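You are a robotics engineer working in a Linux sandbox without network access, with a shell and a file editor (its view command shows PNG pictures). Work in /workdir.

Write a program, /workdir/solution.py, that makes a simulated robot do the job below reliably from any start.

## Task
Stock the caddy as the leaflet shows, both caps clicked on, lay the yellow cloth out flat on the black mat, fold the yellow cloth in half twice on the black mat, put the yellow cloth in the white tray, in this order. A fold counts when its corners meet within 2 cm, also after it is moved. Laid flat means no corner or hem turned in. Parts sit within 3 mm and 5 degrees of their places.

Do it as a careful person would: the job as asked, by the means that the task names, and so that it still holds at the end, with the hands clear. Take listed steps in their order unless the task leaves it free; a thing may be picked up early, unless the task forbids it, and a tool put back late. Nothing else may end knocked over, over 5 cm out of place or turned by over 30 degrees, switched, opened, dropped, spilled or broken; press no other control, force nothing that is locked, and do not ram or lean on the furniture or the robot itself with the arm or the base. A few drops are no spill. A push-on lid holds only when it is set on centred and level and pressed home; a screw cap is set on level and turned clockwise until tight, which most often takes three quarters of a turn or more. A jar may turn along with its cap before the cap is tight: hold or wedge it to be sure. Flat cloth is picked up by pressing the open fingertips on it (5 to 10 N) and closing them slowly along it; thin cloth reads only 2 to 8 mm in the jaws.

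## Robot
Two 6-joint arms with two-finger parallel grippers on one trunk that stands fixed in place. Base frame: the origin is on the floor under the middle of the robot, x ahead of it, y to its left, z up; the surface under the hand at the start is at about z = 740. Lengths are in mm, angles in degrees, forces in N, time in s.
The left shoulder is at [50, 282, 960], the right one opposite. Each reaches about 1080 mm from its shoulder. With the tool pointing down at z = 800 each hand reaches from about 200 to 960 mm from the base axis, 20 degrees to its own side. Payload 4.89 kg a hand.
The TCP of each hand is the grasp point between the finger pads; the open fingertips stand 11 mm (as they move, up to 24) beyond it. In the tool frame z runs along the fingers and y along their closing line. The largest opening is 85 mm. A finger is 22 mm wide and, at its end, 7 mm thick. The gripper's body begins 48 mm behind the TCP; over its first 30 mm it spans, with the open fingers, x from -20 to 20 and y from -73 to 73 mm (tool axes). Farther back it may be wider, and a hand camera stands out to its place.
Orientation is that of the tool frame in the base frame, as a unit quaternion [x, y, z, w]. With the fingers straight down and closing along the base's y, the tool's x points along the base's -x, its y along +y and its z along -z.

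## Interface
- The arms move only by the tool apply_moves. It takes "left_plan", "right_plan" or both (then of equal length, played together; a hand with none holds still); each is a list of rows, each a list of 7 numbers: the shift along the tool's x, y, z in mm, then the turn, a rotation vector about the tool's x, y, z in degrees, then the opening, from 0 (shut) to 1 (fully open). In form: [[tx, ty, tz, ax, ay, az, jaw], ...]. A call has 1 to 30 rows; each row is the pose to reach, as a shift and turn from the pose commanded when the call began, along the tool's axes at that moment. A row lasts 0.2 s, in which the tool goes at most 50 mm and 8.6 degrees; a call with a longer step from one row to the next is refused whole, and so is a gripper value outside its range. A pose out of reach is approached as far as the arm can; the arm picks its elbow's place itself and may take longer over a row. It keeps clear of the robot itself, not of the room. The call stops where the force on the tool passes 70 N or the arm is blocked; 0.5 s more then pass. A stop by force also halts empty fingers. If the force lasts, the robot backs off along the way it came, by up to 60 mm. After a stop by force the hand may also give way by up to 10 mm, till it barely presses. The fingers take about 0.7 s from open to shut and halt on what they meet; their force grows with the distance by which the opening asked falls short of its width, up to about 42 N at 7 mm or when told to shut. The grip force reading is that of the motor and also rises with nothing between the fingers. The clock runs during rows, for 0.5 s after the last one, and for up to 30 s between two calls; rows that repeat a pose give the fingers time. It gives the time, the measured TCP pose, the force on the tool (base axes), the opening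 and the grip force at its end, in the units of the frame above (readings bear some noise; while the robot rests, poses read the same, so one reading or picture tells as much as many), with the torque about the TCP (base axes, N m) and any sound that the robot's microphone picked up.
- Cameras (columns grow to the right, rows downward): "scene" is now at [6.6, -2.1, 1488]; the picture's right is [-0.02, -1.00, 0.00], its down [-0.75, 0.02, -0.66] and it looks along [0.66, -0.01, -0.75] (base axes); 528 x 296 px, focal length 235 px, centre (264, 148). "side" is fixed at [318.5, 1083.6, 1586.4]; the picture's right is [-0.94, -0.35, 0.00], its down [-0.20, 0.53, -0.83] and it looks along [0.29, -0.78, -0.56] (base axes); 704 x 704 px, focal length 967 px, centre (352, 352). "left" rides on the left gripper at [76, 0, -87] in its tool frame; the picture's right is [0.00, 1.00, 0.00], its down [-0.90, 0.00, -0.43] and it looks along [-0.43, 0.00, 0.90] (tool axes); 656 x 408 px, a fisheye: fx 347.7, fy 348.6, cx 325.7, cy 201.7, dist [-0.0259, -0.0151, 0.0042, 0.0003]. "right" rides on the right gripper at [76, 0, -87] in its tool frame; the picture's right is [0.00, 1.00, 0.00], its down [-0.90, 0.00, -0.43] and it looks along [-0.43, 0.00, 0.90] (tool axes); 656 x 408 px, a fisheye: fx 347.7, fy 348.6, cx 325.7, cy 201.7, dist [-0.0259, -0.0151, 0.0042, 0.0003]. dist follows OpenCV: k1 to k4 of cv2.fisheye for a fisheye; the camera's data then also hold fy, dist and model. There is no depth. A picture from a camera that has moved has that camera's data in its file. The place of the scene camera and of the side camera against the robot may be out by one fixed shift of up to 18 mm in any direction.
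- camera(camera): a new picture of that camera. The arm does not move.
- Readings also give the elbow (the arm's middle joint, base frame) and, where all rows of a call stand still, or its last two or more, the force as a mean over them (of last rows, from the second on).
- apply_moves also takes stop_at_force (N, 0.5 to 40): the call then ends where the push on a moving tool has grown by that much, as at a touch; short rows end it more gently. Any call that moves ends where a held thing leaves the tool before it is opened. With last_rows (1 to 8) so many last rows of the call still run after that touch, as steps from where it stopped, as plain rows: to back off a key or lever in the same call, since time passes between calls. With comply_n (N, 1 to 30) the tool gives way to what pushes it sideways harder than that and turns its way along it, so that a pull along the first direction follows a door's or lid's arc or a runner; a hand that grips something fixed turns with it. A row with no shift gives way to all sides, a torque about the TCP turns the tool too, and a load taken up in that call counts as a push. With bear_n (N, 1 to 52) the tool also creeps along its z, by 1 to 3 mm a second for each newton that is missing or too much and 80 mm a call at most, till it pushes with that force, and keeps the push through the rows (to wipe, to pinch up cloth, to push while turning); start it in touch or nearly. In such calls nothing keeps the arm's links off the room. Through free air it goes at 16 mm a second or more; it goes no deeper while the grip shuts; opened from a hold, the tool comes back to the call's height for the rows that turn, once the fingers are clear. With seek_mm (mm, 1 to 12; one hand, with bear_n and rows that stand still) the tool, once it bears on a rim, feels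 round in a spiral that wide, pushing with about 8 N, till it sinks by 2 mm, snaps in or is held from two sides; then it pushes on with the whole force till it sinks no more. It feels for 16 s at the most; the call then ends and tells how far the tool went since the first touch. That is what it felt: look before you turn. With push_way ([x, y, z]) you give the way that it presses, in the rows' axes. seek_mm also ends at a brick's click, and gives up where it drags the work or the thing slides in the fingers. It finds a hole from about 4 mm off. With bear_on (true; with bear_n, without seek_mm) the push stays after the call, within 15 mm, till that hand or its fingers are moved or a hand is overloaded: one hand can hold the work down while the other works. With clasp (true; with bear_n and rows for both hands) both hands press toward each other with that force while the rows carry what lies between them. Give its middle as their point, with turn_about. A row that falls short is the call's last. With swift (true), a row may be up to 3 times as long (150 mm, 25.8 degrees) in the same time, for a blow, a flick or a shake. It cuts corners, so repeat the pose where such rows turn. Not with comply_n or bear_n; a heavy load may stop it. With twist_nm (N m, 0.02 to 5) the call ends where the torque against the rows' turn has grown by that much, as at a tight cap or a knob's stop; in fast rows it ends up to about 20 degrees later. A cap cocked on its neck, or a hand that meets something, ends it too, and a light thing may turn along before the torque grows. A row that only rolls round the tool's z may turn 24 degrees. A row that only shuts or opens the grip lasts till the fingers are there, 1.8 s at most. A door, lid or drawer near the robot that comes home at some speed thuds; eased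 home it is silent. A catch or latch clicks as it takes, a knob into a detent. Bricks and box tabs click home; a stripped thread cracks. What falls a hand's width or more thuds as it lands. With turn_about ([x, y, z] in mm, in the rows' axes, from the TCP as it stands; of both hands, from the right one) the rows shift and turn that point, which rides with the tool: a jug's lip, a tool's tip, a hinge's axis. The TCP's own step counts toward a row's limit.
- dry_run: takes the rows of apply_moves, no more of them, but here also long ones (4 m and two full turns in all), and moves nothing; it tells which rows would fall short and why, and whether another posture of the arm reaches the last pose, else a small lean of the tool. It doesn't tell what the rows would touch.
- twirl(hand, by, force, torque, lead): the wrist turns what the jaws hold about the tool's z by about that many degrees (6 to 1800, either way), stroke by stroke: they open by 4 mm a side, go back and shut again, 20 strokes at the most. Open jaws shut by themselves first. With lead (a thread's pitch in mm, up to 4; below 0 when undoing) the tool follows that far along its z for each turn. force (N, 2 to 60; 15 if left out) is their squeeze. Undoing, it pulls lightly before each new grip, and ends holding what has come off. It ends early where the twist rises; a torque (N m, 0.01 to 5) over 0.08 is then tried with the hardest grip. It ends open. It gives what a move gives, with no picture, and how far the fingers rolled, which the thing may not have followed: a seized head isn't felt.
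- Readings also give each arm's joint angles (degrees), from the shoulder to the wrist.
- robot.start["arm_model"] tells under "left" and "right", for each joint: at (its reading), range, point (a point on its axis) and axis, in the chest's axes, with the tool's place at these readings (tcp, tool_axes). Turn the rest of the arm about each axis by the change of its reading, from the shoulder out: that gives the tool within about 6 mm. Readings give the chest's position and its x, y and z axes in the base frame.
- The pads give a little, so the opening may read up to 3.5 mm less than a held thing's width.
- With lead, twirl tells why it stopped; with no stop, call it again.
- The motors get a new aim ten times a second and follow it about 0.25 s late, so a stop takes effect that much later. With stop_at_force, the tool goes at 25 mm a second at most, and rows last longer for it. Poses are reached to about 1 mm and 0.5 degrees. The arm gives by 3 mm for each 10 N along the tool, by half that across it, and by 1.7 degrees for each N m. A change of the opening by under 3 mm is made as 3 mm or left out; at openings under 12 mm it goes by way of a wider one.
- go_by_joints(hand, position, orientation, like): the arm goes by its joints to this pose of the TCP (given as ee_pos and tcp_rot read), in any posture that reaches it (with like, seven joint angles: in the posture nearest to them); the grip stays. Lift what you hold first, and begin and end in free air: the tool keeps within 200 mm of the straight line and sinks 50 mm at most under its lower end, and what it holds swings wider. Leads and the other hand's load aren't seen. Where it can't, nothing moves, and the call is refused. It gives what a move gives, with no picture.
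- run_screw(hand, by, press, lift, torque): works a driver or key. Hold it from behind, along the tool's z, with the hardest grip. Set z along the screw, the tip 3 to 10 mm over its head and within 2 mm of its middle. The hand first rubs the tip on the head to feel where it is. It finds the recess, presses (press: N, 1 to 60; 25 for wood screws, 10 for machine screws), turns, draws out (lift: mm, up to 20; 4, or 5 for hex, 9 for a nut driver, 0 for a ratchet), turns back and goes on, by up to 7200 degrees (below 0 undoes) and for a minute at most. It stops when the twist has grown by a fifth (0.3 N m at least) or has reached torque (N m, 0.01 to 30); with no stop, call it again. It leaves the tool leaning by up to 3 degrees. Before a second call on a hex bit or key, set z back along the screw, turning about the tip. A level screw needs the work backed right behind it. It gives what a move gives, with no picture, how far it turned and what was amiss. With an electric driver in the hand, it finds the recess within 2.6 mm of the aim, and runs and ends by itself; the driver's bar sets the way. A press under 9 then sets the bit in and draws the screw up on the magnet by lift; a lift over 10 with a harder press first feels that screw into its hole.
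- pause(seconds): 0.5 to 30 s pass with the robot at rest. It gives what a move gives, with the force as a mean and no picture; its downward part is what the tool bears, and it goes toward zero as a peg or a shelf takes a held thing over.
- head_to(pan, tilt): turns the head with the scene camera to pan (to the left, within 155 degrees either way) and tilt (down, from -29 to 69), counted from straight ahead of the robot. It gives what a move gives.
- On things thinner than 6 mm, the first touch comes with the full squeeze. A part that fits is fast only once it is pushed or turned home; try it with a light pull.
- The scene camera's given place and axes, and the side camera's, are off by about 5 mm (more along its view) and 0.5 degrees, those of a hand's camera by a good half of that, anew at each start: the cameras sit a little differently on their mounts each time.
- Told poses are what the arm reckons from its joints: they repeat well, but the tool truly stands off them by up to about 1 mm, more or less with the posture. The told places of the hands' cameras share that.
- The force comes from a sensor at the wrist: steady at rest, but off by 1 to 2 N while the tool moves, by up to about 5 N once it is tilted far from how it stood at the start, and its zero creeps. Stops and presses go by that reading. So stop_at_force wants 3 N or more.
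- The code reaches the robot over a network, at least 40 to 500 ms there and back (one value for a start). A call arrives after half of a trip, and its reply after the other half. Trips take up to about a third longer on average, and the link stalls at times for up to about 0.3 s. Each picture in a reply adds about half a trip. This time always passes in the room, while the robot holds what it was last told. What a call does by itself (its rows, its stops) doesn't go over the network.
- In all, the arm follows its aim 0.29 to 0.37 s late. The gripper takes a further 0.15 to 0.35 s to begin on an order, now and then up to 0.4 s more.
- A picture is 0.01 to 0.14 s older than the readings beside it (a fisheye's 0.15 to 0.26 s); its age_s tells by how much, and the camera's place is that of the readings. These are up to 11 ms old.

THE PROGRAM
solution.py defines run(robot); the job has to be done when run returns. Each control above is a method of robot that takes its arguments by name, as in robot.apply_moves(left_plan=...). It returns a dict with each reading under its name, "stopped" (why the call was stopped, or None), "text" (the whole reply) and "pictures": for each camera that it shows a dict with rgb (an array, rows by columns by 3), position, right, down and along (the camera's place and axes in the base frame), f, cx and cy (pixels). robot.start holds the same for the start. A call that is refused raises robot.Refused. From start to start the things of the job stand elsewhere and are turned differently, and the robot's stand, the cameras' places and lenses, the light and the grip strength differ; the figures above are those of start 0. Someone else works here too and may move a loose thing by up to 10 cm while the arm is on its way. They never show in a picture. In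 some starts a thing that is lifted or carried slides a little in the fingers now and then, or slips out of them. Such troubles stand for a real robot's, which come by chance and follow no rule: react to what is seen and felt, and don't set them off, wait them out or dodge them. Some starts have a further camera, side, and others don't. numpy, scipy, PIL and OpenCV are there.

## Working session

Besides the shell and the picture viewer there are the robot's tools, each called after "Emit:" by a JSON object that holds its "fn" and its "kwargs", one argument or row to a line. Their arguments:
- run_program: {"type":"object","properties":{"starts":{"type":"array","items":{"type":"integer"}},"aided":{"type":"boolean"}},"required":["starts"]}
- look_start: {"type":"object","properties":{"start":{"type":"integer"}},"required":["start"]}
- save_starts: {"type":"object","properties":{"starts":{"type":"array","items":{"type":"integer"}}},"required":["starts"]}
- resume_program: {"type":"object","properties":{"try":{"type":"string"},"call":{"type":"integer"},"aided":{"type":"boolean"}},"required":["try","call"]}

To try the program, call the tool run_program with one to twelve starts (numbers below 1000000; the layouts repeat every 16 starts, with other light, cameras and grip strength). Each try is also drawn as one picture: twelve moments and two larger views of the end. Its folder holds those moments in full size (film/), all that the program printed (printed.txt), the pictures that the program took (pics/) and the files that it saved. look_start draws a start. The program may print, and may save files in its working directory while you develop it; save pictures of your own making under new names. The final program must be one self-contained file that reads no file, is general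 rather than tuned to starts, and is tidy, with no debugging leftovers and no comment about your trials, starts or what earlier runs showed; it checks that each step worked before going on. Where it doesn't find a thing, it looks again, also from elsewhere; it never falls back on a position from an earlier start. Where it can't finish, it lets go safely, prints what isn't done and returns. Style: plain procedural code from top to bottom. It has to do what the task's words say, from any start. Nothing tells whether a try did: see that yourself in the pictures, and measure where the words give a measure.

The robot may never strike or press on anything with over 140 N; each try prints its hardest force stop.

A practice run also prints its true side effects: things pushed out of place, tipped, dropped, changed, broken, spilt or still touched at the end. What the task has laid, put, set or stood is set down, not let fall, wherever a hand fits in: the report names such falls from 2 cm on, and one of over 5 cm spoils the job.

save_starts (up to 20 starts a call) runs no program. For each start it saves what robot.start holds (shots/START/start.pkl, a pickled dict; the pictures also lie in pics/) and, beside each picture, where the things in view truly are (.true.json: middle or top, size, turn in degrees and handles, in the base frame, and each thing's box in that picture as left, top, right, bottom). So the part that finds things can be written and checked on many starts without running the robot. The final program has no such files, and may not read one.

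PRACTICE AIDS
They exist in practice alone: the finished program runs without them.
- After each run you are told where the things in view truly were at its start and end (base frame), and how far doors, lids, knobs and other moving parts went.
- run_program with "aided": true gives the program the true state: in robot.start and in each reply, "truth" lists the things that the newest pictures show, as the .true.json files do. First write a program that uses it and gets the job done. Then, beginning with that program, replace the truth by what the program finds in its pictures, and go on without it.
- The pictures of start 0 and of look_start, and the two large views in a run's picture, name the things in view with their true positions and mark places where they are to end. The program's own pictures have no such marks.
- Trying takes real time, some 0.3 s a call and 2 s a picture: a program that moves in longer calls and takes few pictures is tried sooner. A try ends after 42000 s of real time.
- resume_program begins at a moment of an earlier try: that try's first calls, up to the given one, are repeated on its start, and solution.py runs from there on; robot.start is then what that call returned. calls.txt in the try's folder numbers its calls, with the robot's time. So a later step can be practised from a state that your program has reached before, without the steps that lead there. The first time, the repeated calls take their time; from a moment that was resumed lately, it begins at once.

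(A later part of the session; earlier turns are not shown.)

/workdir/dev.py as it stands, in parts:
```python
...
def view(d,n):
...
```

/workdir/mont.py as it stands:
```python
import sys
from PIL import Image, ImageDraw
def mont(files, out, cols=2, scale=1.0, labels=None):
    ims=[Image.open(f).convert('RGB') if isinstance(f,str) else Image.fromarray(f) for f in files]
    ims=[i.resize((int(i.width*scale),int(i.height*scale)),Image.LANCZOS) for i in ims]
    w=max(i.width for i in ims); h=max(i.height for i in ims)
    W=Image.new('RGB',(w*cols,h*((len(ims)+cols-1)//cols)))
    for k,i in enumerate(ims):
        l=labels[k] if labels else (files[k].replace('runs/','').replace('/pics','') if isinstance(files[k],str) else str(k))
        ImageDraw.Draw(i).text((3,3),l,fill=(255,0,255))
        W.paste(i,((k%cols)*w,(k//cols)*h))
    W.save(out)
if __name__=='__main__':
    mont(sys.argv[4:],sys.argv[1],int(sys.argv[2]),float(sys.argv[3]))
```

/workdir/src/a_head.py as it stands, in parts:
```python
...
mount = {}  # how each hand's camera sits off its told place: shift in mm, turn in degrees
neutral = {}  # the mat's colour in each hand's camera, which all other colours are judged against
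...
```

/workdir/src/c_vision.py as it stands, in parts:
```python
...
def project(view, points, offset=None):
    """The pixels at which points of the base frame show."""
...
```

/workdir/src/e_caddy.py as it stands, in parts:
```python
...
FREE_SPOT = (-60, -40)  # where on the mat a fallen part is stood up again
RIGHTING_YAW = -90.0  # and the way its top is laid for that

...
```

Emit:
{"fn": "run_program", "kwargs": {
  "starts": [113,114,117,125,122],
  "aided": true
}}

```text
start 113: the program ran to its end; ended at 951 s after 363 calls; force stops 0; side effects: none; picture: runs/021_start113/film.png
truly, at the start (base frame, mm): cleaning caddy middle [785.0, 301.0, 756.0], turned 97.0 degrees; screen spray middle [609.0, 378.0, 792.0], turned -163.0 degrees; dusting brush middle [498.0, 273.0, 787.0], turned -13.0 degrees; swab tube middle [697.0, 299.0, 773.0], turned -139.0 degrees; spray cap middle [516.0, 366.0, 754.0], turned -176.0 degrees; swab tube top middle [608.0, 277.0, 750.0], turned -98.0 degrees; yellow cloth middle [972.0, -387.0, 757.0], its own corners [[955.0, -403.0, 741.0], [1066.0, -358.0, 741.0], [1033.0, -310.0, 741.0], [826.0, -426.0, 741.0]], 32% lying open; black mat top [704.0, -37.0, 742.0], turned -88.0 degrees; white tray top [649.0, -404.0, 744.0], turned -88.0 degrees; white tray middle [649.0, -404.0, 752.0], turned -88.0 degrees; bit packet middle [726.0, -581.0, 748.0], turned -2.0 degrees; battery packet middle [606.0, -586.0, 748.0], turned 5.0 degrees; pick tin middle [821.0, -578.0, 748.0], turned -88.0 degrees
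truly, at the end (base frame, mm): cleaning caddy middle [785.0, 301.0, 756.0], turned 97.0 degrees; screen spray middle [791.0, 255.0, 798.0], turned -163.0 degrees; dusting brush middle [785.0, 304.0, 793.0], turned -20.0 degrees; swab tube middle [779.0, 348.0, 779.0], turned -139.0 degrees; spray cap middle [645.0, -80.0, 755.0], turned 179.0 degrees; swab tube top middle [608.0, 277.0, 750.0], turned -98.0 degrees; yellow cloth middle [972.0, -387.0, 757.0], its own corners [[955.0, -403.0, 741.0], [1066.0, -358.0, 741.0], [1033.0, -310.0, 741.0], [826.0, -426.0, 741.0]], 32% lying open; black mat top [704.0, -37.0, 742.0], turned -88.0 degrees; white tray top [649.0, -404.0, 744.0], turned -88.0 degrees; white tray middle [649.0, -404.0, 752.0], turned -88.0 degrees; battery packet middle [606.0, -586.0, 748.0], turned 5.0 degrees; bit packet middle [726.0, -581.0, 748.0], turned -2.0 degrees; leaflet middle [1055.0, 53.0, 873.0], turned -90.0 degrees; teal kit box right front ear middle [581.0, -770.0, 741.0], turned to -0.0 degrees (shut 90.0, open 0.0)
truly, parts that move: teal kit box right front ear turns from 90 (shut) to 0 (open) degrees: -0 at the start, -0 to -0 on the way, -0 at the end
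Not done: the white cap could not be put in its place

start 114: the program ran to its end; ended at 314 s after 107 calls; force stops 0; side effects: cd brush on the floor; picture: runs/021_start114/film.png
truly, at the start (base frame, mm): cleaning caddy middle [677.0, 258.0, 758.0], turned 86.0 degrees; screen spray middle [513.0, 321.0, 792.0], turned 173.0 degrees; dusting brush middle [488.0, 430.0, 787.0], turned -172.0 degrees; swab tube middle [534.0, 393.0, 773.0], turned 75.0 degrees; spray cap middle [438.0, 427.0, 754.0], turned 144.0 degrees; swab tube top middle [859.0, 337.0, 750.0], turned -33.0 degrees; yellow cloth middle [823.0, -295.0, 760.0], its own corners [[805.0, -305.0, 741.0], [910.0, -273.0, 742.0], [814.0, -351.0, 761.0], [718.0, -346.0, 741.0]], 20% lying open; black mat top [618.0, -2.0, 742.0], turned -94.0 degrees; white tray top [523.0, -361.0, 744.0], turned -94.0 degrees; pick tin middle [676.0, -552.0, 748.0], turned -94.0 degrees; white tray middle [523.0, -361.0, 752.0], turned -94.0 degrees; bit packet middle [581.0, -545.0, 748.0], turned -8.0 degrees; battery packet middle [461.0, -537.0, 748.0], turned -1.0 degrees; teal kit box inner wall middle [547.0, -667.0, 741.0], turned to -0.0 degrees (shut 90.0, open 0.0); teal kit box wall top middle [545.0, -696.0, 741.0], turned to -0.0 degrees (shut 90.0, open 0.0); teal kit box left front ear middle [671.0, -734.0, 741.0], turned to -0.0 degrees (shut 90.0, open 0.0)
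truly, at the end (base frame, mm): cleaning caddy middle [677.0, 258.0, 758.0], turned 86.0 degrees; screen spray middle [674.0, 212.0, 800.0], turned 173.0 degrees; dusting brush middle [761.0, 1214.0, 13.0], turned 161.0 degrees; swab tube middle [534.0, 393.0, 773.0], turned 75.0 degrees; spray cap middle [438.0, 427.0, 754.0], turned 144.0 degrees; swab tube top middle [859.0, 337.0, 750.0], turned -33.0 degrees; yellow cloth middle [823.0, -295.0, 760.0], its own corners [[805.0, -305.0, 741.0], [910.0, -273.0, 742.0], [814.0, -351.0, 761.0], [718.0, -346.0, 741.0]], 20% lying open; black mat top [618.0, -2.0, 742.0], turned -94.0 degrees; white tray top [523.0, -361.0, 744.0], turned -94.0 degrees; battery packet middle [461.0, -537.0, 748.0], turned -1.0 degrees; white tray middle [523.0, -361.0, 752.0], turned -94.0 degrees; bit packet middle [581.0, -545.0, 748.0], turned -8.0 degrees; leaflet middle [969.0, 24.0, 873.0], turned -94.0 degrees; teal kit box inner wall middle [547.0, -667.0, 741.0], turned to -0.0 degrees (shut 90.0, open 0.0); pick tin middle [676.0, -552.0, 748.0], turned -94.0 degrees; teal kit box right front ear middle [416.0, -717.0, 741.0], turned to -0.0 degrees (shut 90.0, open 0.0)
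truly, parts that move: teal kit box inner wall turns from 90 (shut) to 0 (open) degrees: -0 at the start, -0 to -0 on the way, -0 at the end; teal kit box wall top turns from 90 (shut) to 0 (open) degrees: -0 at the start, -0 to -0 on the way, -0 at the end; teal kit box left front ear turns from 90 (shut) to 0 (open) degrees: -0 at the start, -0 to -0 on the way, -0 at the end; teal kit box right front ear turns from 90 (shut) to 0 (open) degrees: -0 at the start, -0 to -0 on the way, -0 at the end
Not done: the brush could not be put in its place

start 117: the program ran to its end; ended at 1404 s after 579 calls; force stops 0; side effects: none; picture: runs/021_start117/film.png
truly, at the start (base frame, mm): cleaning caddy middle [638.0, 447.0, 756.0], turned -91.0 degrees; screen spray middle [776.0, 437.0, 792.0], turned -93.0 degrees; dusting brush middle [450.0, 435.0, 787.0], turned 81.0 degrees; swab tube middle [708.0, 440.0, 773.0], turned 35.0 degrees; spray cap middle [514.0, 379.0, 754.0], turned -151.0 degrees; swab tube top middle [737.0, 530.0, 750.0], turned 170.0 degrees; yellow cloth middle [933.0, -240.0, 761.0], its own corners [[910.0, -261.0, 741.0], [1008.0, -211.0, 742.0], [933.0, -291.0, 778.0], [852.0, -307.0, 741.0]], 20% lying open; black mat top [654.0, 117.0, 742.0], turned -87.0 degrees; white tray top [606.0, -252.0, 744.0], turned -87.0 degrees; white tray middle [606.0, -252.0, 752.0], turned -87.0 degrees; bit packet middle [687.0, -427.0, 748.0], turned -1.0 degrees; battery packet middle [567.0, -434.0, 748.0], turned 6.0 degrees; pick tin middle [782.0, -421.0, 748.0], turned -87.0 degrees; teal kit box inner wall middle [670.0, -552.0, 741.0], turned to -0.0 degrees (shut 90.0, open 0.0); teal kit box wall top middle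 [671.0, -581.0, 741.0], turned to -0.0 degrees (shut 90.0, open 0.0); teal kit box front wall middle [673.0, -610.0, 741.0], turned to -0.0 degrees (shut 90.0, open 0.0)
truly, at the end (base frame, mm): cleaning caddy middle [638.0, 447.0, 756.0], turned -91.0 degrees; screen spray middle [639.0, 494.0, 797.0], turned 80.0 degrees; dusting brush middle [638.0, 444.0, 793.0], turned 45.0 degrees; swab tube middle [638.0, 399.0, 779.0], turned -35.0 degrees; spray cap middle [639.0, 494.0, 840.0], turned -15.0 degrees; swab tube top middle [638.0, 399.0, 813.0], turned 113.0 degrees; yellow cloth middle [933.0, -240.0, 761.0], its own corners [[910.0, -261.0, 741.0], [1008.0, -211.0, 742.0], [933.0, -291.0, 778.0], [852.0, -307.0, 741.0]], 20% lying open; black mat top [654.0, 117.0, 742.0], turned -87.0 degrees; white tray top [606.0, -252.0, 744.0], turned -87.0 degrees; battery packet middle [567.0, -434.0, 748.0], turned 6.0 degrees; teal kit box right front ear middle [546.0, -618.0, 741.0], turned to -0.0 degrees (shut 90.0, open 0.0); bit packet middle [687.0, -427.0, 748.0], turned -1.0 degrees; white tray middle [606.0, -252.0, 752.0], turned -87.0 degrees; teal kit box inner wall middle [670.0, -552.0, 741.0], turned to -0.0 degrees (shut 90.0, open 0.0); teal kit box wall top middle [671.0, -581.0, 741.0], turned to -0.0 degrees (shut 90.0, open 0.0); teal kit box front wall middle [673.0, -610.0, 741.0], turned to -0.0 degrees (shut 90.0, open 0.0)
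truly, parts that move: teal kit box inner wall turns from 90 (shut) to 0 (open) degrees: -0 at the start, -0 to -0 on the way, -0 at the end; teal kit box wall top turns from 90 (shut) to 0 (open) degrees: -0 at the start, -0 to -0 on the way, -0 at the end; teal kit box front wall turns from 90 (shut) to 0 (open) degrees: -0 at the start, -0 to -0 on the way, -0 at the end; teal kit box right front ear turns from 90 (shut) to 0 (open) degrees: -0 at the start, -0 to -0 on the way, -0 at the end
stocked

start 125: the program ran to its end; ended at 544 s after 233 calls; force stops 0; side effects: none; picture: runs/021_start125/film.png
truly, at the start (base frame, mm): cleaning caddy middle [632.0, 345.0, 756.0], turned -159.0 degrees; screen spray middle [446.0, 381.0, 792.0], turned 48.0 degrees; dusting brush middle [457.0, 293.0, 787.0], turned -67.0 degrees; swab tube middle [377.0, 400.0, 773.0], turned -48.0 degrees; spray cap middle [508.0, 278.0, 754.0], turned -163.0 degrees; swab tube top middle [502.0, 353.0, 750.0], turned 119.0 degrees; yellow cloth middle [763.0, -336.0, 758.0], its own corners [[743.0, -331.0, 741.0], [867.0, -298.0, 742.0], [777.0, -389.0, 743.0], [666.0, -419.0, 741.0]], 25% lying open; black mat top [602.0, -15.0, 742.0], turned -90.0 degrees; white tray top [530.0, -380.0, 744.0], turned -90.0 degrees; white tray middle [530.0, -380.0, 752.0], turned -90.0 degrees; bit packet middle [598.0, -560.0, 748.0], turned -4.0 degrees; battery packet middle [478.0, -559.0, 748.0], turned 3.0 degrees; pick tin middle [693.0, -561.0, 748.0], turned -90.0 degrees
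truly, at the end (base frame, mm): cleaning caddy middle [632.0, 345.0, 756.0], turned -159.0 degrees; screen spray middle [677.0, 361.0, 797.0], turned -27.0 degrees; dusting brush middle [630.0, 344.0, 793.0], turned -63.0 degrees; swab tube middle [590.0, 327.0, 779.0], turned -42.0 degrees; spray cap middle [677.0, 361.0, 840.0], turned -166.0 degrees; swab tube top middle [590.0, 327.0, 813.0], turned 123.0 degrees; yellow cloth middle [763.0, -336.0, 758.0], its own corners [[743.0, -331.0, 741.0], [867.0, -298.0, 742.0], [777.0, -389.0, 743.0], [666.0, -419.0, 741.0]], 25% lying open; black mat top [602.0, -15.0, 742.0], turned -90.0 degrees; white tray top [530.0, -380.0, 744.0], turned -90.0 degrees; white tray middle [530.0, -380.0, 752.0], turned -90.0 degrees; battery packet middle [478.0, -559.0, 748.0], turned 3.0 degrees; bit packet middle [598.0, -560.0, 748.0], turned -4.0 degrees; teal kit box inner wall middle [573.0, -684.0, 741.0], turned to -0.0 degrees (shut 90.0, open 0.0); pick tin middle [693.0, -561.0, 748.0], turned -90.0 degrees; teal kit box right front ear middle [445.0, -741.0, 741.0], turned to -0.0 degrees (shut 90.0, open 0.0); teal kit box wall top middle [572.0, -713.0, 741.0], turned to -0.0 degrees (shut 90.0, open 0.0)
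truly, parts that move: teal kit box inner wall turns from 90 (shut) to 0 (open) degrees: -0 at the start, -0 to -0 on the way, -0 at the end; teal kit box right front ear turns from 90 (shut) to 0 (open) degrees: -0 at the start, -0 to -0 on the way, -0 at the end; teal kit box wall top turns from 90 (shut) to 0 (open) degrees: -0 at the start, -0 to -0 on the way, -0 at the end
stocked

start 122: the program ran to its end; ended at 683 s after 341 calls; force stops 0; side effects: none; picture: runs/021_start122/film.png
truly, at the start (base frame, mm): cleaning caddy middle [627.0, 406.0, 756.0], turned -164.0 degrees; screen spray middle [761.0, 353.0, 792.0], turned 1.0 degrees; dusting brush middle [484.0, 330.0, 787.0], turned -70.0 degrees; swab tube middle [700.0, 296.0, 773.0], turned 176.0 degrees; spray cap middle [567.0, 301.0, 754.0], turned 152.0 degrees; swab tube top middle [476.0, 413.0, 750.0], turned 157.0 degrees; yellow cloth middle [932.0, -305.0, 765.0], its own corners [[919.0, -321.0, 742.0], [1030.0, -302.0, 742.0], [907.0, -366.0, 741.0], [839.0, -339.0, 741.0]], 19% lying open; black mat top [652.0, 14.0, 742.0], turned -88.0 degrees; white tray top [597.0, -354.0, 744.0], turned -88.0 degrees; white tray middle [597.0, -354.0, 752.0], turned -88.0 degrees; bit packet middle [675.0, -531.0, 748.0], turned -2.0 degrees; pick tin middle [770.0, -527.0, 748.0], turned -88.0 degrees; battery packet middle [555.0, -536.0, 748.0], turned 5.0 degrees
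truly, at the end (base frame, mm): cleaning caddy middle [627.0, 405.0, 756.0], turned -164.0 degrees; screen spray middle [672.0, 418.0, 797.0], turned 3.0 degrees; dusting brush middle [625.0, 405.0, 793.0], turned -70.0 degrees; swab tube middle [581.0, 391.0, 779.0], turned 173.0 degrees; spray cap middle [672.0, 418.0, 840.0], turned 131.0 degrees; swab tube top middle [581.0, 391.0, 813.0], turned -25.0 degrees; yellow cloth middle [932.0, -305.0, 765.0], its own corners [[919.0, -321.0, 742.0], [1030.0, -302.0, 742.0], [907.0, -366.0, 741.0], [839.0, -339.0, 741.0]], 19% lying open; black mat top [652.0, 14.0, 742.0], turned -88.0 degrees; white tray top [597.0, -354.0, 744.0], turned -88.0 degrees; battery packet middle [555.0, -536.0, 748.0], turned 5.0 degrees; white tray middle [597.0, -354.0, 752.0], turned -88.0 degrees; bit packet middle [675.0, -531.0, 748.0], turned -2.0 degrees; teal kit box right front ear middle [530.0, -719.0, 741.0], turned to -0.0 degrees (shut 90.0, open 0.0); teal kit box inner wall middle [655.0, -656.0, 741.0], turned to -0.0 degrees (shut 90.0, open 0.0); teal kit box wall top middle [656.0, -684.0, 741.0], turned to -0.0 degrees (shut 90.0, open 0.0); pick tin middle [770.0, -527.0, 748.0], turned -88.0 degrees
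truly, parts that move: teal kit box right front ear turns from 90 (shut) to 0 (open) degrees: -0 at the start, -0 to -0 on the way, -0 at the end; teal kit box inner wall turns from 90 (shut) to 0 (open) degrees: -0 at the start, -0 to -0 on the way, -0 at the end; teal kit box wall top turns from 90 (shut) to 0 (open) degrees: -0 at the start, -0 to -0 on the way, -0 at the end
stocked
```

```bash
cd /workdir && for s in 113 117 122; do echo == $s; grep -h "DROP\|inspected\|left the tool\|# set \|# pressed\|approached" runs/021_start$s/log.txt | sed 's/F\[.*g[0-9]*//; s/ None.*//; s/  */ /g' | cut -c1-100 | awk '{k=$2" "$3} k!=p||$2!="set"{print} {p=k}' | grep -v survey | head -36; done; grep -h "# seated" runs/021_*/log.txt | awk '{k=$3; v=$NF; if(!(k in m)||v<m[k])m[k]=v} END{for(k in m)print k,m[k]}'
```

```text
== 113
 # set spray -0.44
 # DROP brush
 # inspected brush 0.64 [497.73 222.28 740.26] [0. 0. 1.]
 # set brush -0.48
 # set tube -0.26
 # DROP white cap
 # inspected white cap 0.93 [516.99 314.26 754.43] [ 0.71 -0.71 -0.01]
 # inspected white cap 0.94 [644.5 -93.13 756.2 ] [ 0.01 1. -0. ]
174 stock_caddy/right_part 10 t444 2s l [644.2, -90.7, 894.0] left hand out of reach, approached as 
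 # inspected white cap 0.96 [644.49 -93.44 756.07] [ 0.01 1. -0.01]
195 stock_caddy/right_part 10 t500 2s l [644.2, -91.2, 894.9] left hand out of reach, approached as 
 # inspected white cap 0.93 [644.48 -93.46 756.03] [ 0.02 1. -0. ]
216 stock_caddy/right_part 10 t555 2s l [643.9, -91.6, 893.9] left hand out of reach, approached as 
 # inspected white cap 0.93 [644.65 -65.43 756.21] [-0.01 -1. -0.01]
237 stock_caddy/right_part 10 t612 3s l [644.1, -90.6, 894.9] left hand out of reach, approached as 
 # inspected white cap 0.96 [644.53 -93.34 756.12] [ 0.01 1. -0. ]
258 stock_caddy/right_part 10 t669 2s l [644.4, -91.4, 893.5] left hand out of reach, approached as 
 # inspected white cap 0.95 [644.4 -93.21 756.26] [ 0.01 1. -0.02]
279 stock_caddy/right_part 10 t725 2s l [644.0, -90.7, 894.6] left hand out of reach, approached as 
 # inspected white cap 0.93 [644.18 -93.38 755.4 ] [ 0.03 1. -0. ]
300 stock_caddy/right_part 10 t780 2s l [644.5, -90.9, 894.3] left hand out of reach, approached as 
 # inspected white cap 0.95 [644.78 -65.45 756.15] [-0.01 -1. 0.01]
321 stock_caddy/right_part 10 t836 2s l [643.7, -91.3, 894.0] left hand out of reach, approached as 
 # inspected white cap 0.93 [644.8 -65.44 756.51] [-0.01 -1. -0.01]
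342 stock_caddy/right_part 10 t894 2s l [643.7, -90.5, 894.7] left hand out of reach, approached as 
 # inspected white cap 0.94 [644.49 -93.5 756.6 ] [-0.01 1. -0.02]
363 stock_caddy/right_part 10 t951 3s l [643.5, -90.6, 894.9] left hand out of reach, approached as 
== 117
 # DROP spray
 # inspected spray 0.74 [773.8 405.7 757.62] [-0.09 1. 0.01]
 # inspected spray 0.72 [773.87 405.92 757.4 ] [-0.1 1. 0.01]
 # inspected spray 0.73 [773.88 405.75 757.8 ] [-0.1 1. 0.01]
 # inspected spray 0.74 [773.78 405.92 757.46] [-0.09 1. 0.01]
 # inspected spray 0.73 [773.8 405.79 758.19] [-0.09 1. 0.01]
 # inspected spray 0.81 [596.7 124.99 761.25] [ 0. -1. -0.01]
 # inspected spray 0.71 [596.89 67.07 740.14] [0. 0. 1.]
 # set spray -0.20
 # DROP brush
 # inspected brush 0.73 [459.35 373.09 753.85] [ 0.63 -0.77 0.04]
 # inspected brush 0.73 [596.39 120.68 755.62] [ 0. -1. 0.02]
 # inspected brush 0.55 [596.58 60.88 740.18] [ 0. -0. 1.]
 # set brush -0.67
 # set tube -0.70
 # DROP white cap
 # inspected white cap 0.92 [558.82 281.06 757.79] [ 0.68 -0.73 -0.03]
 # inspected white cap 0.87 [596.03 88.52 756.98] [ 0. -1. -0.01]
 # inspected white cap 0.65 [596.39 65.21 740.03] [-0. 0. 1.]
 # inspected white cap 0.88 [597.17 46.88 756.99] [ 0.01 1. -0.02]
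 # inspected white cap 0.73 [596.25 62.42 740.14] [-0. -0. 1.]
 # set white cap 0.79
 # inspected red top 0.83 [723.56 464.09 740.25] [-0. 0. 1.]
 # set red top -0.03
== 122
 # DROP spray
 # inspected spray 0.76 [760.49 304.29 740.7 ] [0. 0. 1.]
 # set spray -0.82
 # set brush -0.05
 # DROP tube
 # inspected tube 0.82 [699.07 246.15 740.1 ] [ 0. -0. 1.]
 # set tube -0.86
 # set white cap 0.38
 # DROP red top
 # inspected red top 0.64 [476.75 300.71 740. ] [0. 0. 1.]
 # inspected red top 0.76 [593.56 -25.94 740.03] [-0. -0. 1.]
 # inspected red top 0.73 [662.42 4.82 740.04] [0. 0. 1.]
 # inspected red top 0.94 [593.9 -34.09 755.02] [ 0. -1. 0.01]
 # inspected red top 0.78 [593.58 -40.44 740.13] [ 0. -0. 1.]
 # set red top -0.30
red 0.90
white 0.65
tube 0.15
spray 0.59
brush 0.58
```

```bash
cd /workdir && sed -i 's/RIGHTING_YAW = -90.0/RIGHTING_YAW = -130.0/' src/e_caddy.py && cat lib0.py | sed -n '/def through/,$p' | cut -c1-220; for d in runs/00[4-9]* runs/01[0-6]*; do echo $d $(cd $d; ls *.pkl 2>/dev/null | tr '\n' ' '); done; ls runs/007_start0
```

```text
def through(robot, pts, step=40, ramp=1, **kw):
    """pts: hand -> list of way points (position only), same count"""
    P = {h: np.array([pose(h)[0]] + [np.array(p, float) for p in v]) for h, v in pts.items()}
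    seg = np.max([np.linalg.norm(np.diff(v, axis=0), axis=1) for v in P.values()], axis=0)
    t = np.r_[0, np.cumsum(seg)]; n = int(np.ceil(t[-1] / step))
    s = np.cumsum(np.convolve(np.ones(n) / n, np.ones(ramp) / ramp)) * t[-1]
    return play(robot, {h: [(np.array([np.interp(k, t, v[:, i]) for i in range(3)]), pose(h)[1], JAW[h]) for k in s] for h, v in P.items()}, **kw)
def touch(robot, hands, depth=15, force=4):
    return go(robot, step=4, stop_at_force=force, **{h: (pose(h)[0] - [0, 0, depth], None, None) for h in hands})
def pinch(robot, hands, w0, n=4, press=0):
    ws = np.linspace(w0, 0, n + 1)[1:]
    return play(robot, {h: [(pose(h)[0] + [0, 0, tip(w) - tip(w0) + press], pose(h)[1], w / 85) for k, w in enumerate(list(ws) + [0, 0, 0, 0])] for h in hands})
def project(pic, P):
    d = (np.asarray(P, float) - pic['position']) @ np.array([pic['right'], pic['down'], pic['along']]).T
    if pic.get('model') != 'fisheye':
        z = np.maximum(d[..., 2], 1e-3)
        return np.stack([pic['cx'] + pic['f'] * d[..., 0] / z, pic['cy'] + pic['f'] * d[..., 1] / z], -1)
    r = np.maximum(np.hypot(d[..., 0], d[..., 1]), 1e-9); t = np.arctan2(r, d[..., 2]); k = pic['dist']
    s = t * (1 + k[0] * t ** 2 + k[1] * t ** 4 + k[2] * t ** 6 + k[3] * t ** 8) / r
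    return np.stack([pic['cx'] + pic['f'] * s * d[..., 0], pic['cy'] + pic['fy'] * s * d[..., 1]], -1)
def ortho(pic, c, half, z, mm=1.0):
    a = np.arange(-half, half, mm)
    X, Y = np.meshgrid(c[0] - a, c[1] - a, indexing='ij')
    uv = project(pic, np.stack([X, Y, np.full_like(X, z)], -1)).astype(np.float32)
    return cv2.remap(pic['rgb'], uv[..., 0], uv[..., 1], cv2.INTER_LINEAR)
def unit(v):
    v = np.asarray(v, float); return v / np.linalg.norm(v)
def azi(v): return np.degrees(np.arctan2(v[1], v[0]))
runs/004_start0 a.pkl b.pkl c.pkl d.pkl e.pkl f.pkl g.pkl h0.pkl h1.pkl h2.pkl i.pkl j.pkl
runs/005_start0 a0.pkl a1.pkl a2.pkl a3.pkl b.pkl c.pkl d.pkl e.pkl f.pkl g.pkl h.pkl i.pkl
runs/006_start0 a.pkl b.pkl c.pkl d.pkl e.pkl f.pkl g.pkl
runs/007_start0 a.pkl b.pkl c.pkl d.pkl e.pkl f.pkl g.pkl
runs/008_start0 a.pkl b.pkl c.pkl d.pkl e.pkl f.pkl g.pkl h.pkl i.pkl
runs/009_start0 a.pkl b.pkl c.pkl d.pkl e.pkl i.pkl
runs/010_start0 a.pkl b.pkl c.pkl d.pkl e.pkl i.pkl
runs/011_start0 a.pkl b.pkl c.pkl d.pkl e.pkl i.pkl
runs/012_start0 a.pkl b.pkl c.pkl d.pkl e.pkl f.pkl g.pkl h.pkl i.pkl j.pkl
runs/013_start0 0.pkl c.pkl d.pkl e.pkl f.pkl g.pkl h.pkl i.pkl j.pkl k.pkl
runs/014_start0 a.pkl b.pkl c.pkl d.pkl e.pkl f.pkl g.pkl h.pkl i.pkl
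runs/015_start0 a0.pkl a1.pkl a2.pkl b0a.pkl b0b.pkl b0c.pkl b0d.pkl b1a.pkl b1b.pkl b1c.pkl b1d.pkl b2a.pkl b2b.pkl b2c.pkl b2d.pkl b3a.pkl b3b.pkl b3c.pkl b3d.pkl b4a.pkl b4b.pkl b4c.pkl b4d.pkl z.pkl
runs/016_start0 a0.pkl a1.pkl a2.pkl b0.pkl b1.pkl b2.pkl c0.pkl c1.pkl c2.pkl c3.pkl c4.pkl
a.pkl
b.pkl
c.pkl
calls.txt
d.pkl
e.pkl
f.pkl
film
film.png
g.pkl
pics
printed.txt
s_a.png
s_b.png
s_c.png
s_d.png
s_e.png
s_f.png
s_g.png
solution.py
```

```bash
cd /workdir && for r in 007 011 012 014; do echo "#### $r"; sed -n '/^def azi/,$p' runs/${r}_start0/solution.py | tail -n +2 | cut -c1-230 | grep -v '^\s*$' | head -34; done; python3 mont.py v/a.png 3 0.66 $(ls runs/011_start0/pics/*_left.png runs/011_start0/pics/*_right.png | sort | tail -n 3) $(ls runs/012_start0/pics/*_left.png runs/012_start0/pics/*_right.png | sort | tail -n 3) $(ls runs/014_start0/pics/*_left.png runs/014_start0/pics/*_right.png | sort | tail -n 3)
```

```text
#### 007
#### 011
def run(robot):
    begin(robot)
    go(robot, left=([545, 103, 800], down(-20), 0), right=([552, -148, 800], down(20), 0))
    go(robot, left=([545, 103, 774], None, 0), right=([552, -148, 774], None, 0))
    go(robot, left=([545, 103, 767.5], None, 0), right=([552, -148, 767.5], None, 0))
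    shot(robot, 'right', 'a')
    through(robot, {'left': [[515, 112, 767.5], [515, 112, 830], [700, 150, 850]], 'right': [[512, -160, 767.5], [512, -160, 830], [560, -200, 1000]]}, step=15)
    shot(robot, 'right', 'b')
    go(robot, left=([797, 80, 790], down(-10), 0))
    shot(robot, 'left', 'c')
    go(robot, left=([797, 80, 768], None, 0))
    through(robot, {'left': [[772, 55, 768], [772, 55, 830], [800, 80, 830]]}, step=10)
    go(robot, left=([830, 80, 830], None, 1))
    shot(robot, 'left', 'd'); shot(robot, 'side', 'e')
    go(robot, left=([640, 0, 1080], down(-20, 0), 1), right=([560, -350, 1000], None, 1))
    shot(robot, 'left', 'i')
#### 012
def run(robot):
    begin(robot)
    a = np.array([796 - 17, 89 - 17.]); b = np.array([784 - 14, -199 + 13.])
    go(robot, left=([*a, 900], down(-45), .4), right=([*b, 900], down(88), .4))
    go(robot, left=([*a, 785], down(-45), .4), right=([*b, 785], down(88), .4))
    go(robot, left=([*a, 766], down(-45), .4), right=([*b, 766], down(88), .4), ramp=2)
    shot(robot, 'left', 'a'); shot(robot, 'right', 'b')
    jaws(robot, [0])
    shot(robot, 'left', 'c'); shot(robot, 'right', 'd')
    through(robot, {'left': [[*a, 782], [*(a + [55, 5]), 782], [*(a + [60, 6]), 776]], 'right': [[*b, 782], [*(b + [65, 0]), 782], [*(b + [70, 0]), 776]]}, step=15)
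    shot(robot, 'left', 'e'); shot(robot, 'right', 'f')
    jaws(robot, [.22])
    shot(robot, 'left', 'g'); shot(robot, 'right', 'h')
    go(robot, left=(pose('left')[0] + [5, 0, 60], None, None), right=(pose('right')[0] + [5, 0, 60], None, None))
    shot(robot, 'left', 'i'); shot(robot, 'right', 'j')
#### 014
def arc(a, b, z0, z1, h, n=10):
    t = np.linspace(0, np.pi, n + 1)[1:]
    return [[*(a + (b - a) * (1 - np.cos(k)) / 2), z0 + (z1 - z0) * k / np.pi + h * np.sin(k)] for k in t]
def run(robot):
    begin(robot)
    a = np.array([854 - 13, 96 - 14.]); b = np.array([858 - 13, -191 + 14.])
    go(robot, left=([*a, 790], down(-90), .4), right=([*b, 790], down(90), .4))
    go(robot, left=([*a, 766], None, .4), right=([*b, 766], None, .4), ramp=2)
    jaws(robot, [0])
    shot(robot, 'left', 'a'); C = shot(robot, 'right', 'b')
    m = (C[0, :2] + C[1, :2]) / 2; e = unit(C[0, :2] - C[1, :2]); d = np.linalg.norm(a - b) / 2 - 1
    a2 = m + e * d + [15, 0]; b2 = m - e * d + [15, 0]
    through(robot, {'left': arc(a, a2, 768, 776, 105), 'right': arc(b, b2, 768, 776, 105)}, step=30, ramp=2)
    shot(robot, 'left', 'c'); shot(robot, 'right', 'd')
    jaws(robot, [.4])
    shot(robot, 'left', 'e'); shot(robot, 'right', 'f')
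    through(robot, {'left': [[*a2, 790], [*a2, 810], [*a2, 830]], 'right': [[*b2, 772], [*(b2 - [45, 0]), 772], [*(b2 - [45, 0]), 830]]}, step=15)
    shot(robot, 'left', 'g'); C = shot(robot, 'right', 'h')
    go(robot, left=([600, 330, 1000], down(-30), 1), right=([640, -60, 1000], down(20, 5), 1))
    shot(robot, 'right', 'i')
```

View /workdir/v/a.png

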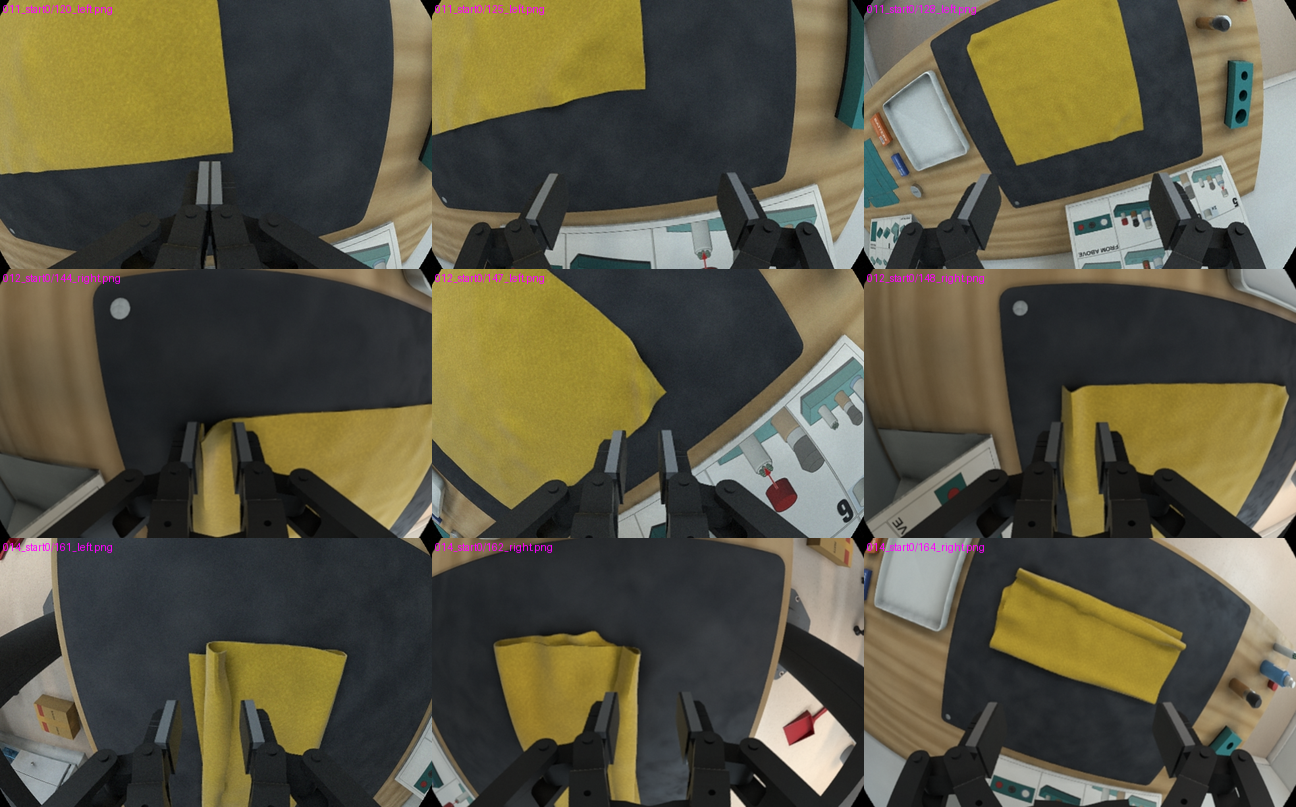

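```bash
cd /workdir && for r in 007 009 010; do echo "#### $r"; sed -n '/^def run/,$p' runs/${r}_start0/solution.py | cut -c1-250 | grep -v '^\s*$' | head -22; done
```

```text
#### 007
def run(robot):
    begin(robot)
    go(robot, left=([560, -170, 1150], down(-90), 0), right=([520, -420, 1080], down(60), 1), ramp=4)
    through(robot, {'left': [[560, -170, 1110], [600, 140, 800], [610, 210, 790]]}, ramp=2)
    go(robot, right=([580, -120, 1000], down(20, 10), .5))
    C = shot(robot, 'right', 'a'); shot(robot, 'side', 'b')
    c = C[2] + [0, 25, 0]
    go(robot, right=([c[0], c[1], 800], down(0), .5))
    shot(robot, 'right', 'c')
    go(robot, right=([c[0], c[1], 774], down(0), .5))
    touch(robot, ['right'])
    shot(robot, 'right', 'd')
    pinch(robot, ['right'], 42)
    shot(robot, 'right', 'e')
    go(robot, right=([c[0], c[1], 830], down(0), 0))
    shot(robot, 'right', 'f'); shot(robot, 'side', 'g')
#### 009
def run(robot):
    begin(robot)
    c = [492, -99]
    go(robot, right=([c[0], c[1], 785], down(69), .4))
    go(robot, right=([c[0], c[1], 766], down(69), .4))
    shot(robot, 'right', 'a')
    pinch(robot, ['right'], 34, n=4)
    shot(robot, 'right', 'b')
    go(robot, left=([540, 140, 1100], None, 0), right=([540, -170, 1100], down(90), 0), ramp=4)
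    shot(robot, 'scene', 'c')
    for y in (-185, -200, -215, -230):
        r = go(robot, right=([540, y, 1100], None, 0), stop_at_force=3, step=5)
        if r['stopped']: break
    shot(robot, 'scene', 'd'); shot(robot, 'right', 'e')
    y = pose('right')[0][1] + 5
    through(robot, {'left': [[520, 140, 1000], [740, 140, 790], [790, 140, 778]], 'right': [[520, y, 1000], [740, y, 790], [790, y, 778]]}, ramp=2)
    jaws(robot, [.35])
    through(robot, {'left': [[795, 140, 850], [700, 330, 1000]], 'right': [[795, y, 850], [700, -155, 1000]]}, ramp=2)
    go(robot, right=([760, -20, 1060], down(0, 15), 1))
    shot(robot, 'right', 'i')
#### 010
def run(robot):
    begin(robot)
    A, B = np.array([809., 150]), np.array([593., -50])
    e = unit(A - B); n = np.array([e[1], -e[0]])
    a = A - 16 * e + 22 * n; b = B + 16 * e + 22 * n
    RA, RB = down(azi(e) - 180), down(azi(e))
    go(robot, right=([*b, 900], RB, .4), left=([760, 280, 950], down(-70), .4))
    go(robot, right=([*b, 790], RB, .4), left=([*a, 790], RA, .4))
    go(robot, right=([*b, 766], RB, .4), left=([*a, 766], RA, .4))
    pinch(robot, ['left', 'right'], 34, n=4)
    shot(robot, 'right', 'a'); shot(robot, 'left', 'b')
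    d = np.linalg.norm(a - b) / 2 - 1
    yl, yr = -30 + d, -30 - d
    go(robot, left=([780, yl, 1080], down(-90), 0), right=([780, yr, 1080], down(90), 0), ramp=4)
    shot(robot, 'scene', 'c'); shot(robot, 'side', 'd')
    pts = [(830, 1050), (580, 795), (545, 772)]
    through(robot, {'left': [[x, yl, z] for x, z in pts], 'right': [[x, yr, z] for x, z in pts]}, ramp=2)
    shot(robot, 'side', 'e')
    jaws(robot, [.4])
    through(robot, {'left': [[545, yl, 900], [600, 330, 1000]], 'right': [[545, yr, 900], [640, -155, 1000]]}, ramp=2)
    go(robot, right=([700, -40, 1060], down(20, 5), 1))
    shot(robot, 'right', 'i')
```

```bash
cd /workdir && cat > t9.py <<'E'
from dev import *
ims=[]
for s in range(100,112):
    view('019_start%d'%s,12); ne=neutral['left'].copy(); m=mount['left'].copy()
    T={}
    for n in (3,5): v=view('019_start%d'%s,n); T.update(v['T'])
    neutral['left']=ne; mount['left']=m
    c=np.array(T['yellow cloth']['centre']); u=project(v,c).astype(int)
    t=(v['tones']-ne); sl=np.s_[max(u[1]-70,0):u[1]+70,u[0]-70:u[0]+70]
    T_=t[sl].reshape(-1,3); y=T_[(T_[:,1]>.2)&(T_[:,0]>.8)]; w=T_[(T_[:,1]<.16)&(T_[:,0]>.4)&(T_[:,2]>.3)]
    print(s,ne,len(y),np.percentile(y,(5,50,95),axis=0).T.round(2).tolist(),np.percentile(w,(50,99),axis=0).T.round(2).tolist())
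print(T['yellow cloth'],T['white tray'])
E
python3 t9.py
```

```text
100 [-0.09  0.02  3.76] 2947 [[0.88, 1.17, 1.38], [0.22, 0.35, 0.44], [0.42, 0.79, 0.9]] [[0.58, 0.69], [0.07, 0.14], [0.86, 1.02]]
101 [-0.02  0.    3.94] 1188 [[0.85, 1.13, 1.34], [0.22, 0.36, 0.44], [0.43, 0.9, 1.0]] [[0.6, 0.7], [0.08, 0.14], [0.72, 0.87]]
102 [-0.07 -0.02  3.81] 4586 [[0.89, 1.17, 1.32], [0.23, 0.35, 0.41], [0.48, 0.89, 1.03]] [[0.58, 0.7], [0.07, 0.14], [0.84, 1.05]]
103 [-0.03  0.02  3.99] 2372 [[0.85, 1.17, 1.33], [0.22, 0.35, 0.43], [0.59, 0.83, 0.94]] [[0.57, 0.75], [0.07, 0.15], [0.75, 0.87]]
104 [-0.07 -0.02  3.69] 1732 [[0.84, 1.14, 1.43], [0.23, 0.35, 0.45], [0.22, 0.86, 1.07]] [[0.6, 0.71], [0.08, 0.15], [0.82, 1.02]]
105 [-0.08  0.01  3.71] 3370 [[0.85, 1.13, 1.27], [0.22, 0.35, 0.42], [0.59, 0.94, 1.02]] [[0.6, 0.71], [0.07, 0.15], [0.8, 0.94]]
106 [-0.09 -0.01  4.04] 935 [[0.88, 1.13, 1.29], [0.22, 0.33, 0.41], [0.56, 0.85, 0.89]] [[0.58, 0.71], [0.07, 0.13], [0.74, 0.91]]
107 [-0.11 -0.02  3.81] 1091 [[0.84, 1.13, 1.29], [0.22, 0.33, 0.41], [0.47, 0.75, 0.92]] [[0.59, 0.72], [0.08, 0.15], [0.71, 0.83]]
108 [-0.03 -0.02  3.91] 1486 [[0.87, 1.11, 1.27], [0.22, 0.33, 0.41], [0.56, 0.85, 1.02]] [[0.59, 0.72], [0.07, 0.14], [0.79, 0.97]]
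109 [-0.03  0.02  3.68] 4903 [[0.88, 1.19, 1.37], [0.23, 0.36, 0.44], [0.68, 1.0, 1.16]] [[0.57, 0.73], [0.08, 0.15], [0.95, 1.11]]
110 [-0.04 -0.01  3.6 ] 4244 [[0.91, 1.25, 1.42], [0.24, 0.39, 0.45], [0.64, 0.84, 0.95]] [[0.58, 0.71], [0.08, 0.14], [0.79, 0.97]]
111 [ 0.01 -0.01  3.8 ] 759 [[0.84, 1.06, 1.29], [0.22, 0.31, 0.41], [0.5, 0.75, 1.03]] [[0.59, 0.71], [0.08, 0.14], [0.81, 0.98]]
{'name': 'yellow cloth', 'centre': [877.0, -245.0, 762.0], 'corners': [[770.0, -231.0, 749.0], [795.0, -309.0, 746.0], [949.0, -278.0, 742.0], [929.0, -198.0, 772.0]], 'top_z': 812.0, 'own_corners': [[864.0, -262.0, 742.0], [975.0, -243.0, 742.0], [850.0, -294.0, 756.0], [776.0, -287.0, 741.0]], 'lies_open': 0.19} {'name': 'white tray', 'centre': [567.0, -291.0, 752.0], 'size': [205.0, 205.0, 24.0], 'yaw': -84.0, 'tilt': 0, 'foot_top_z': [740.0, 764.0]}
```

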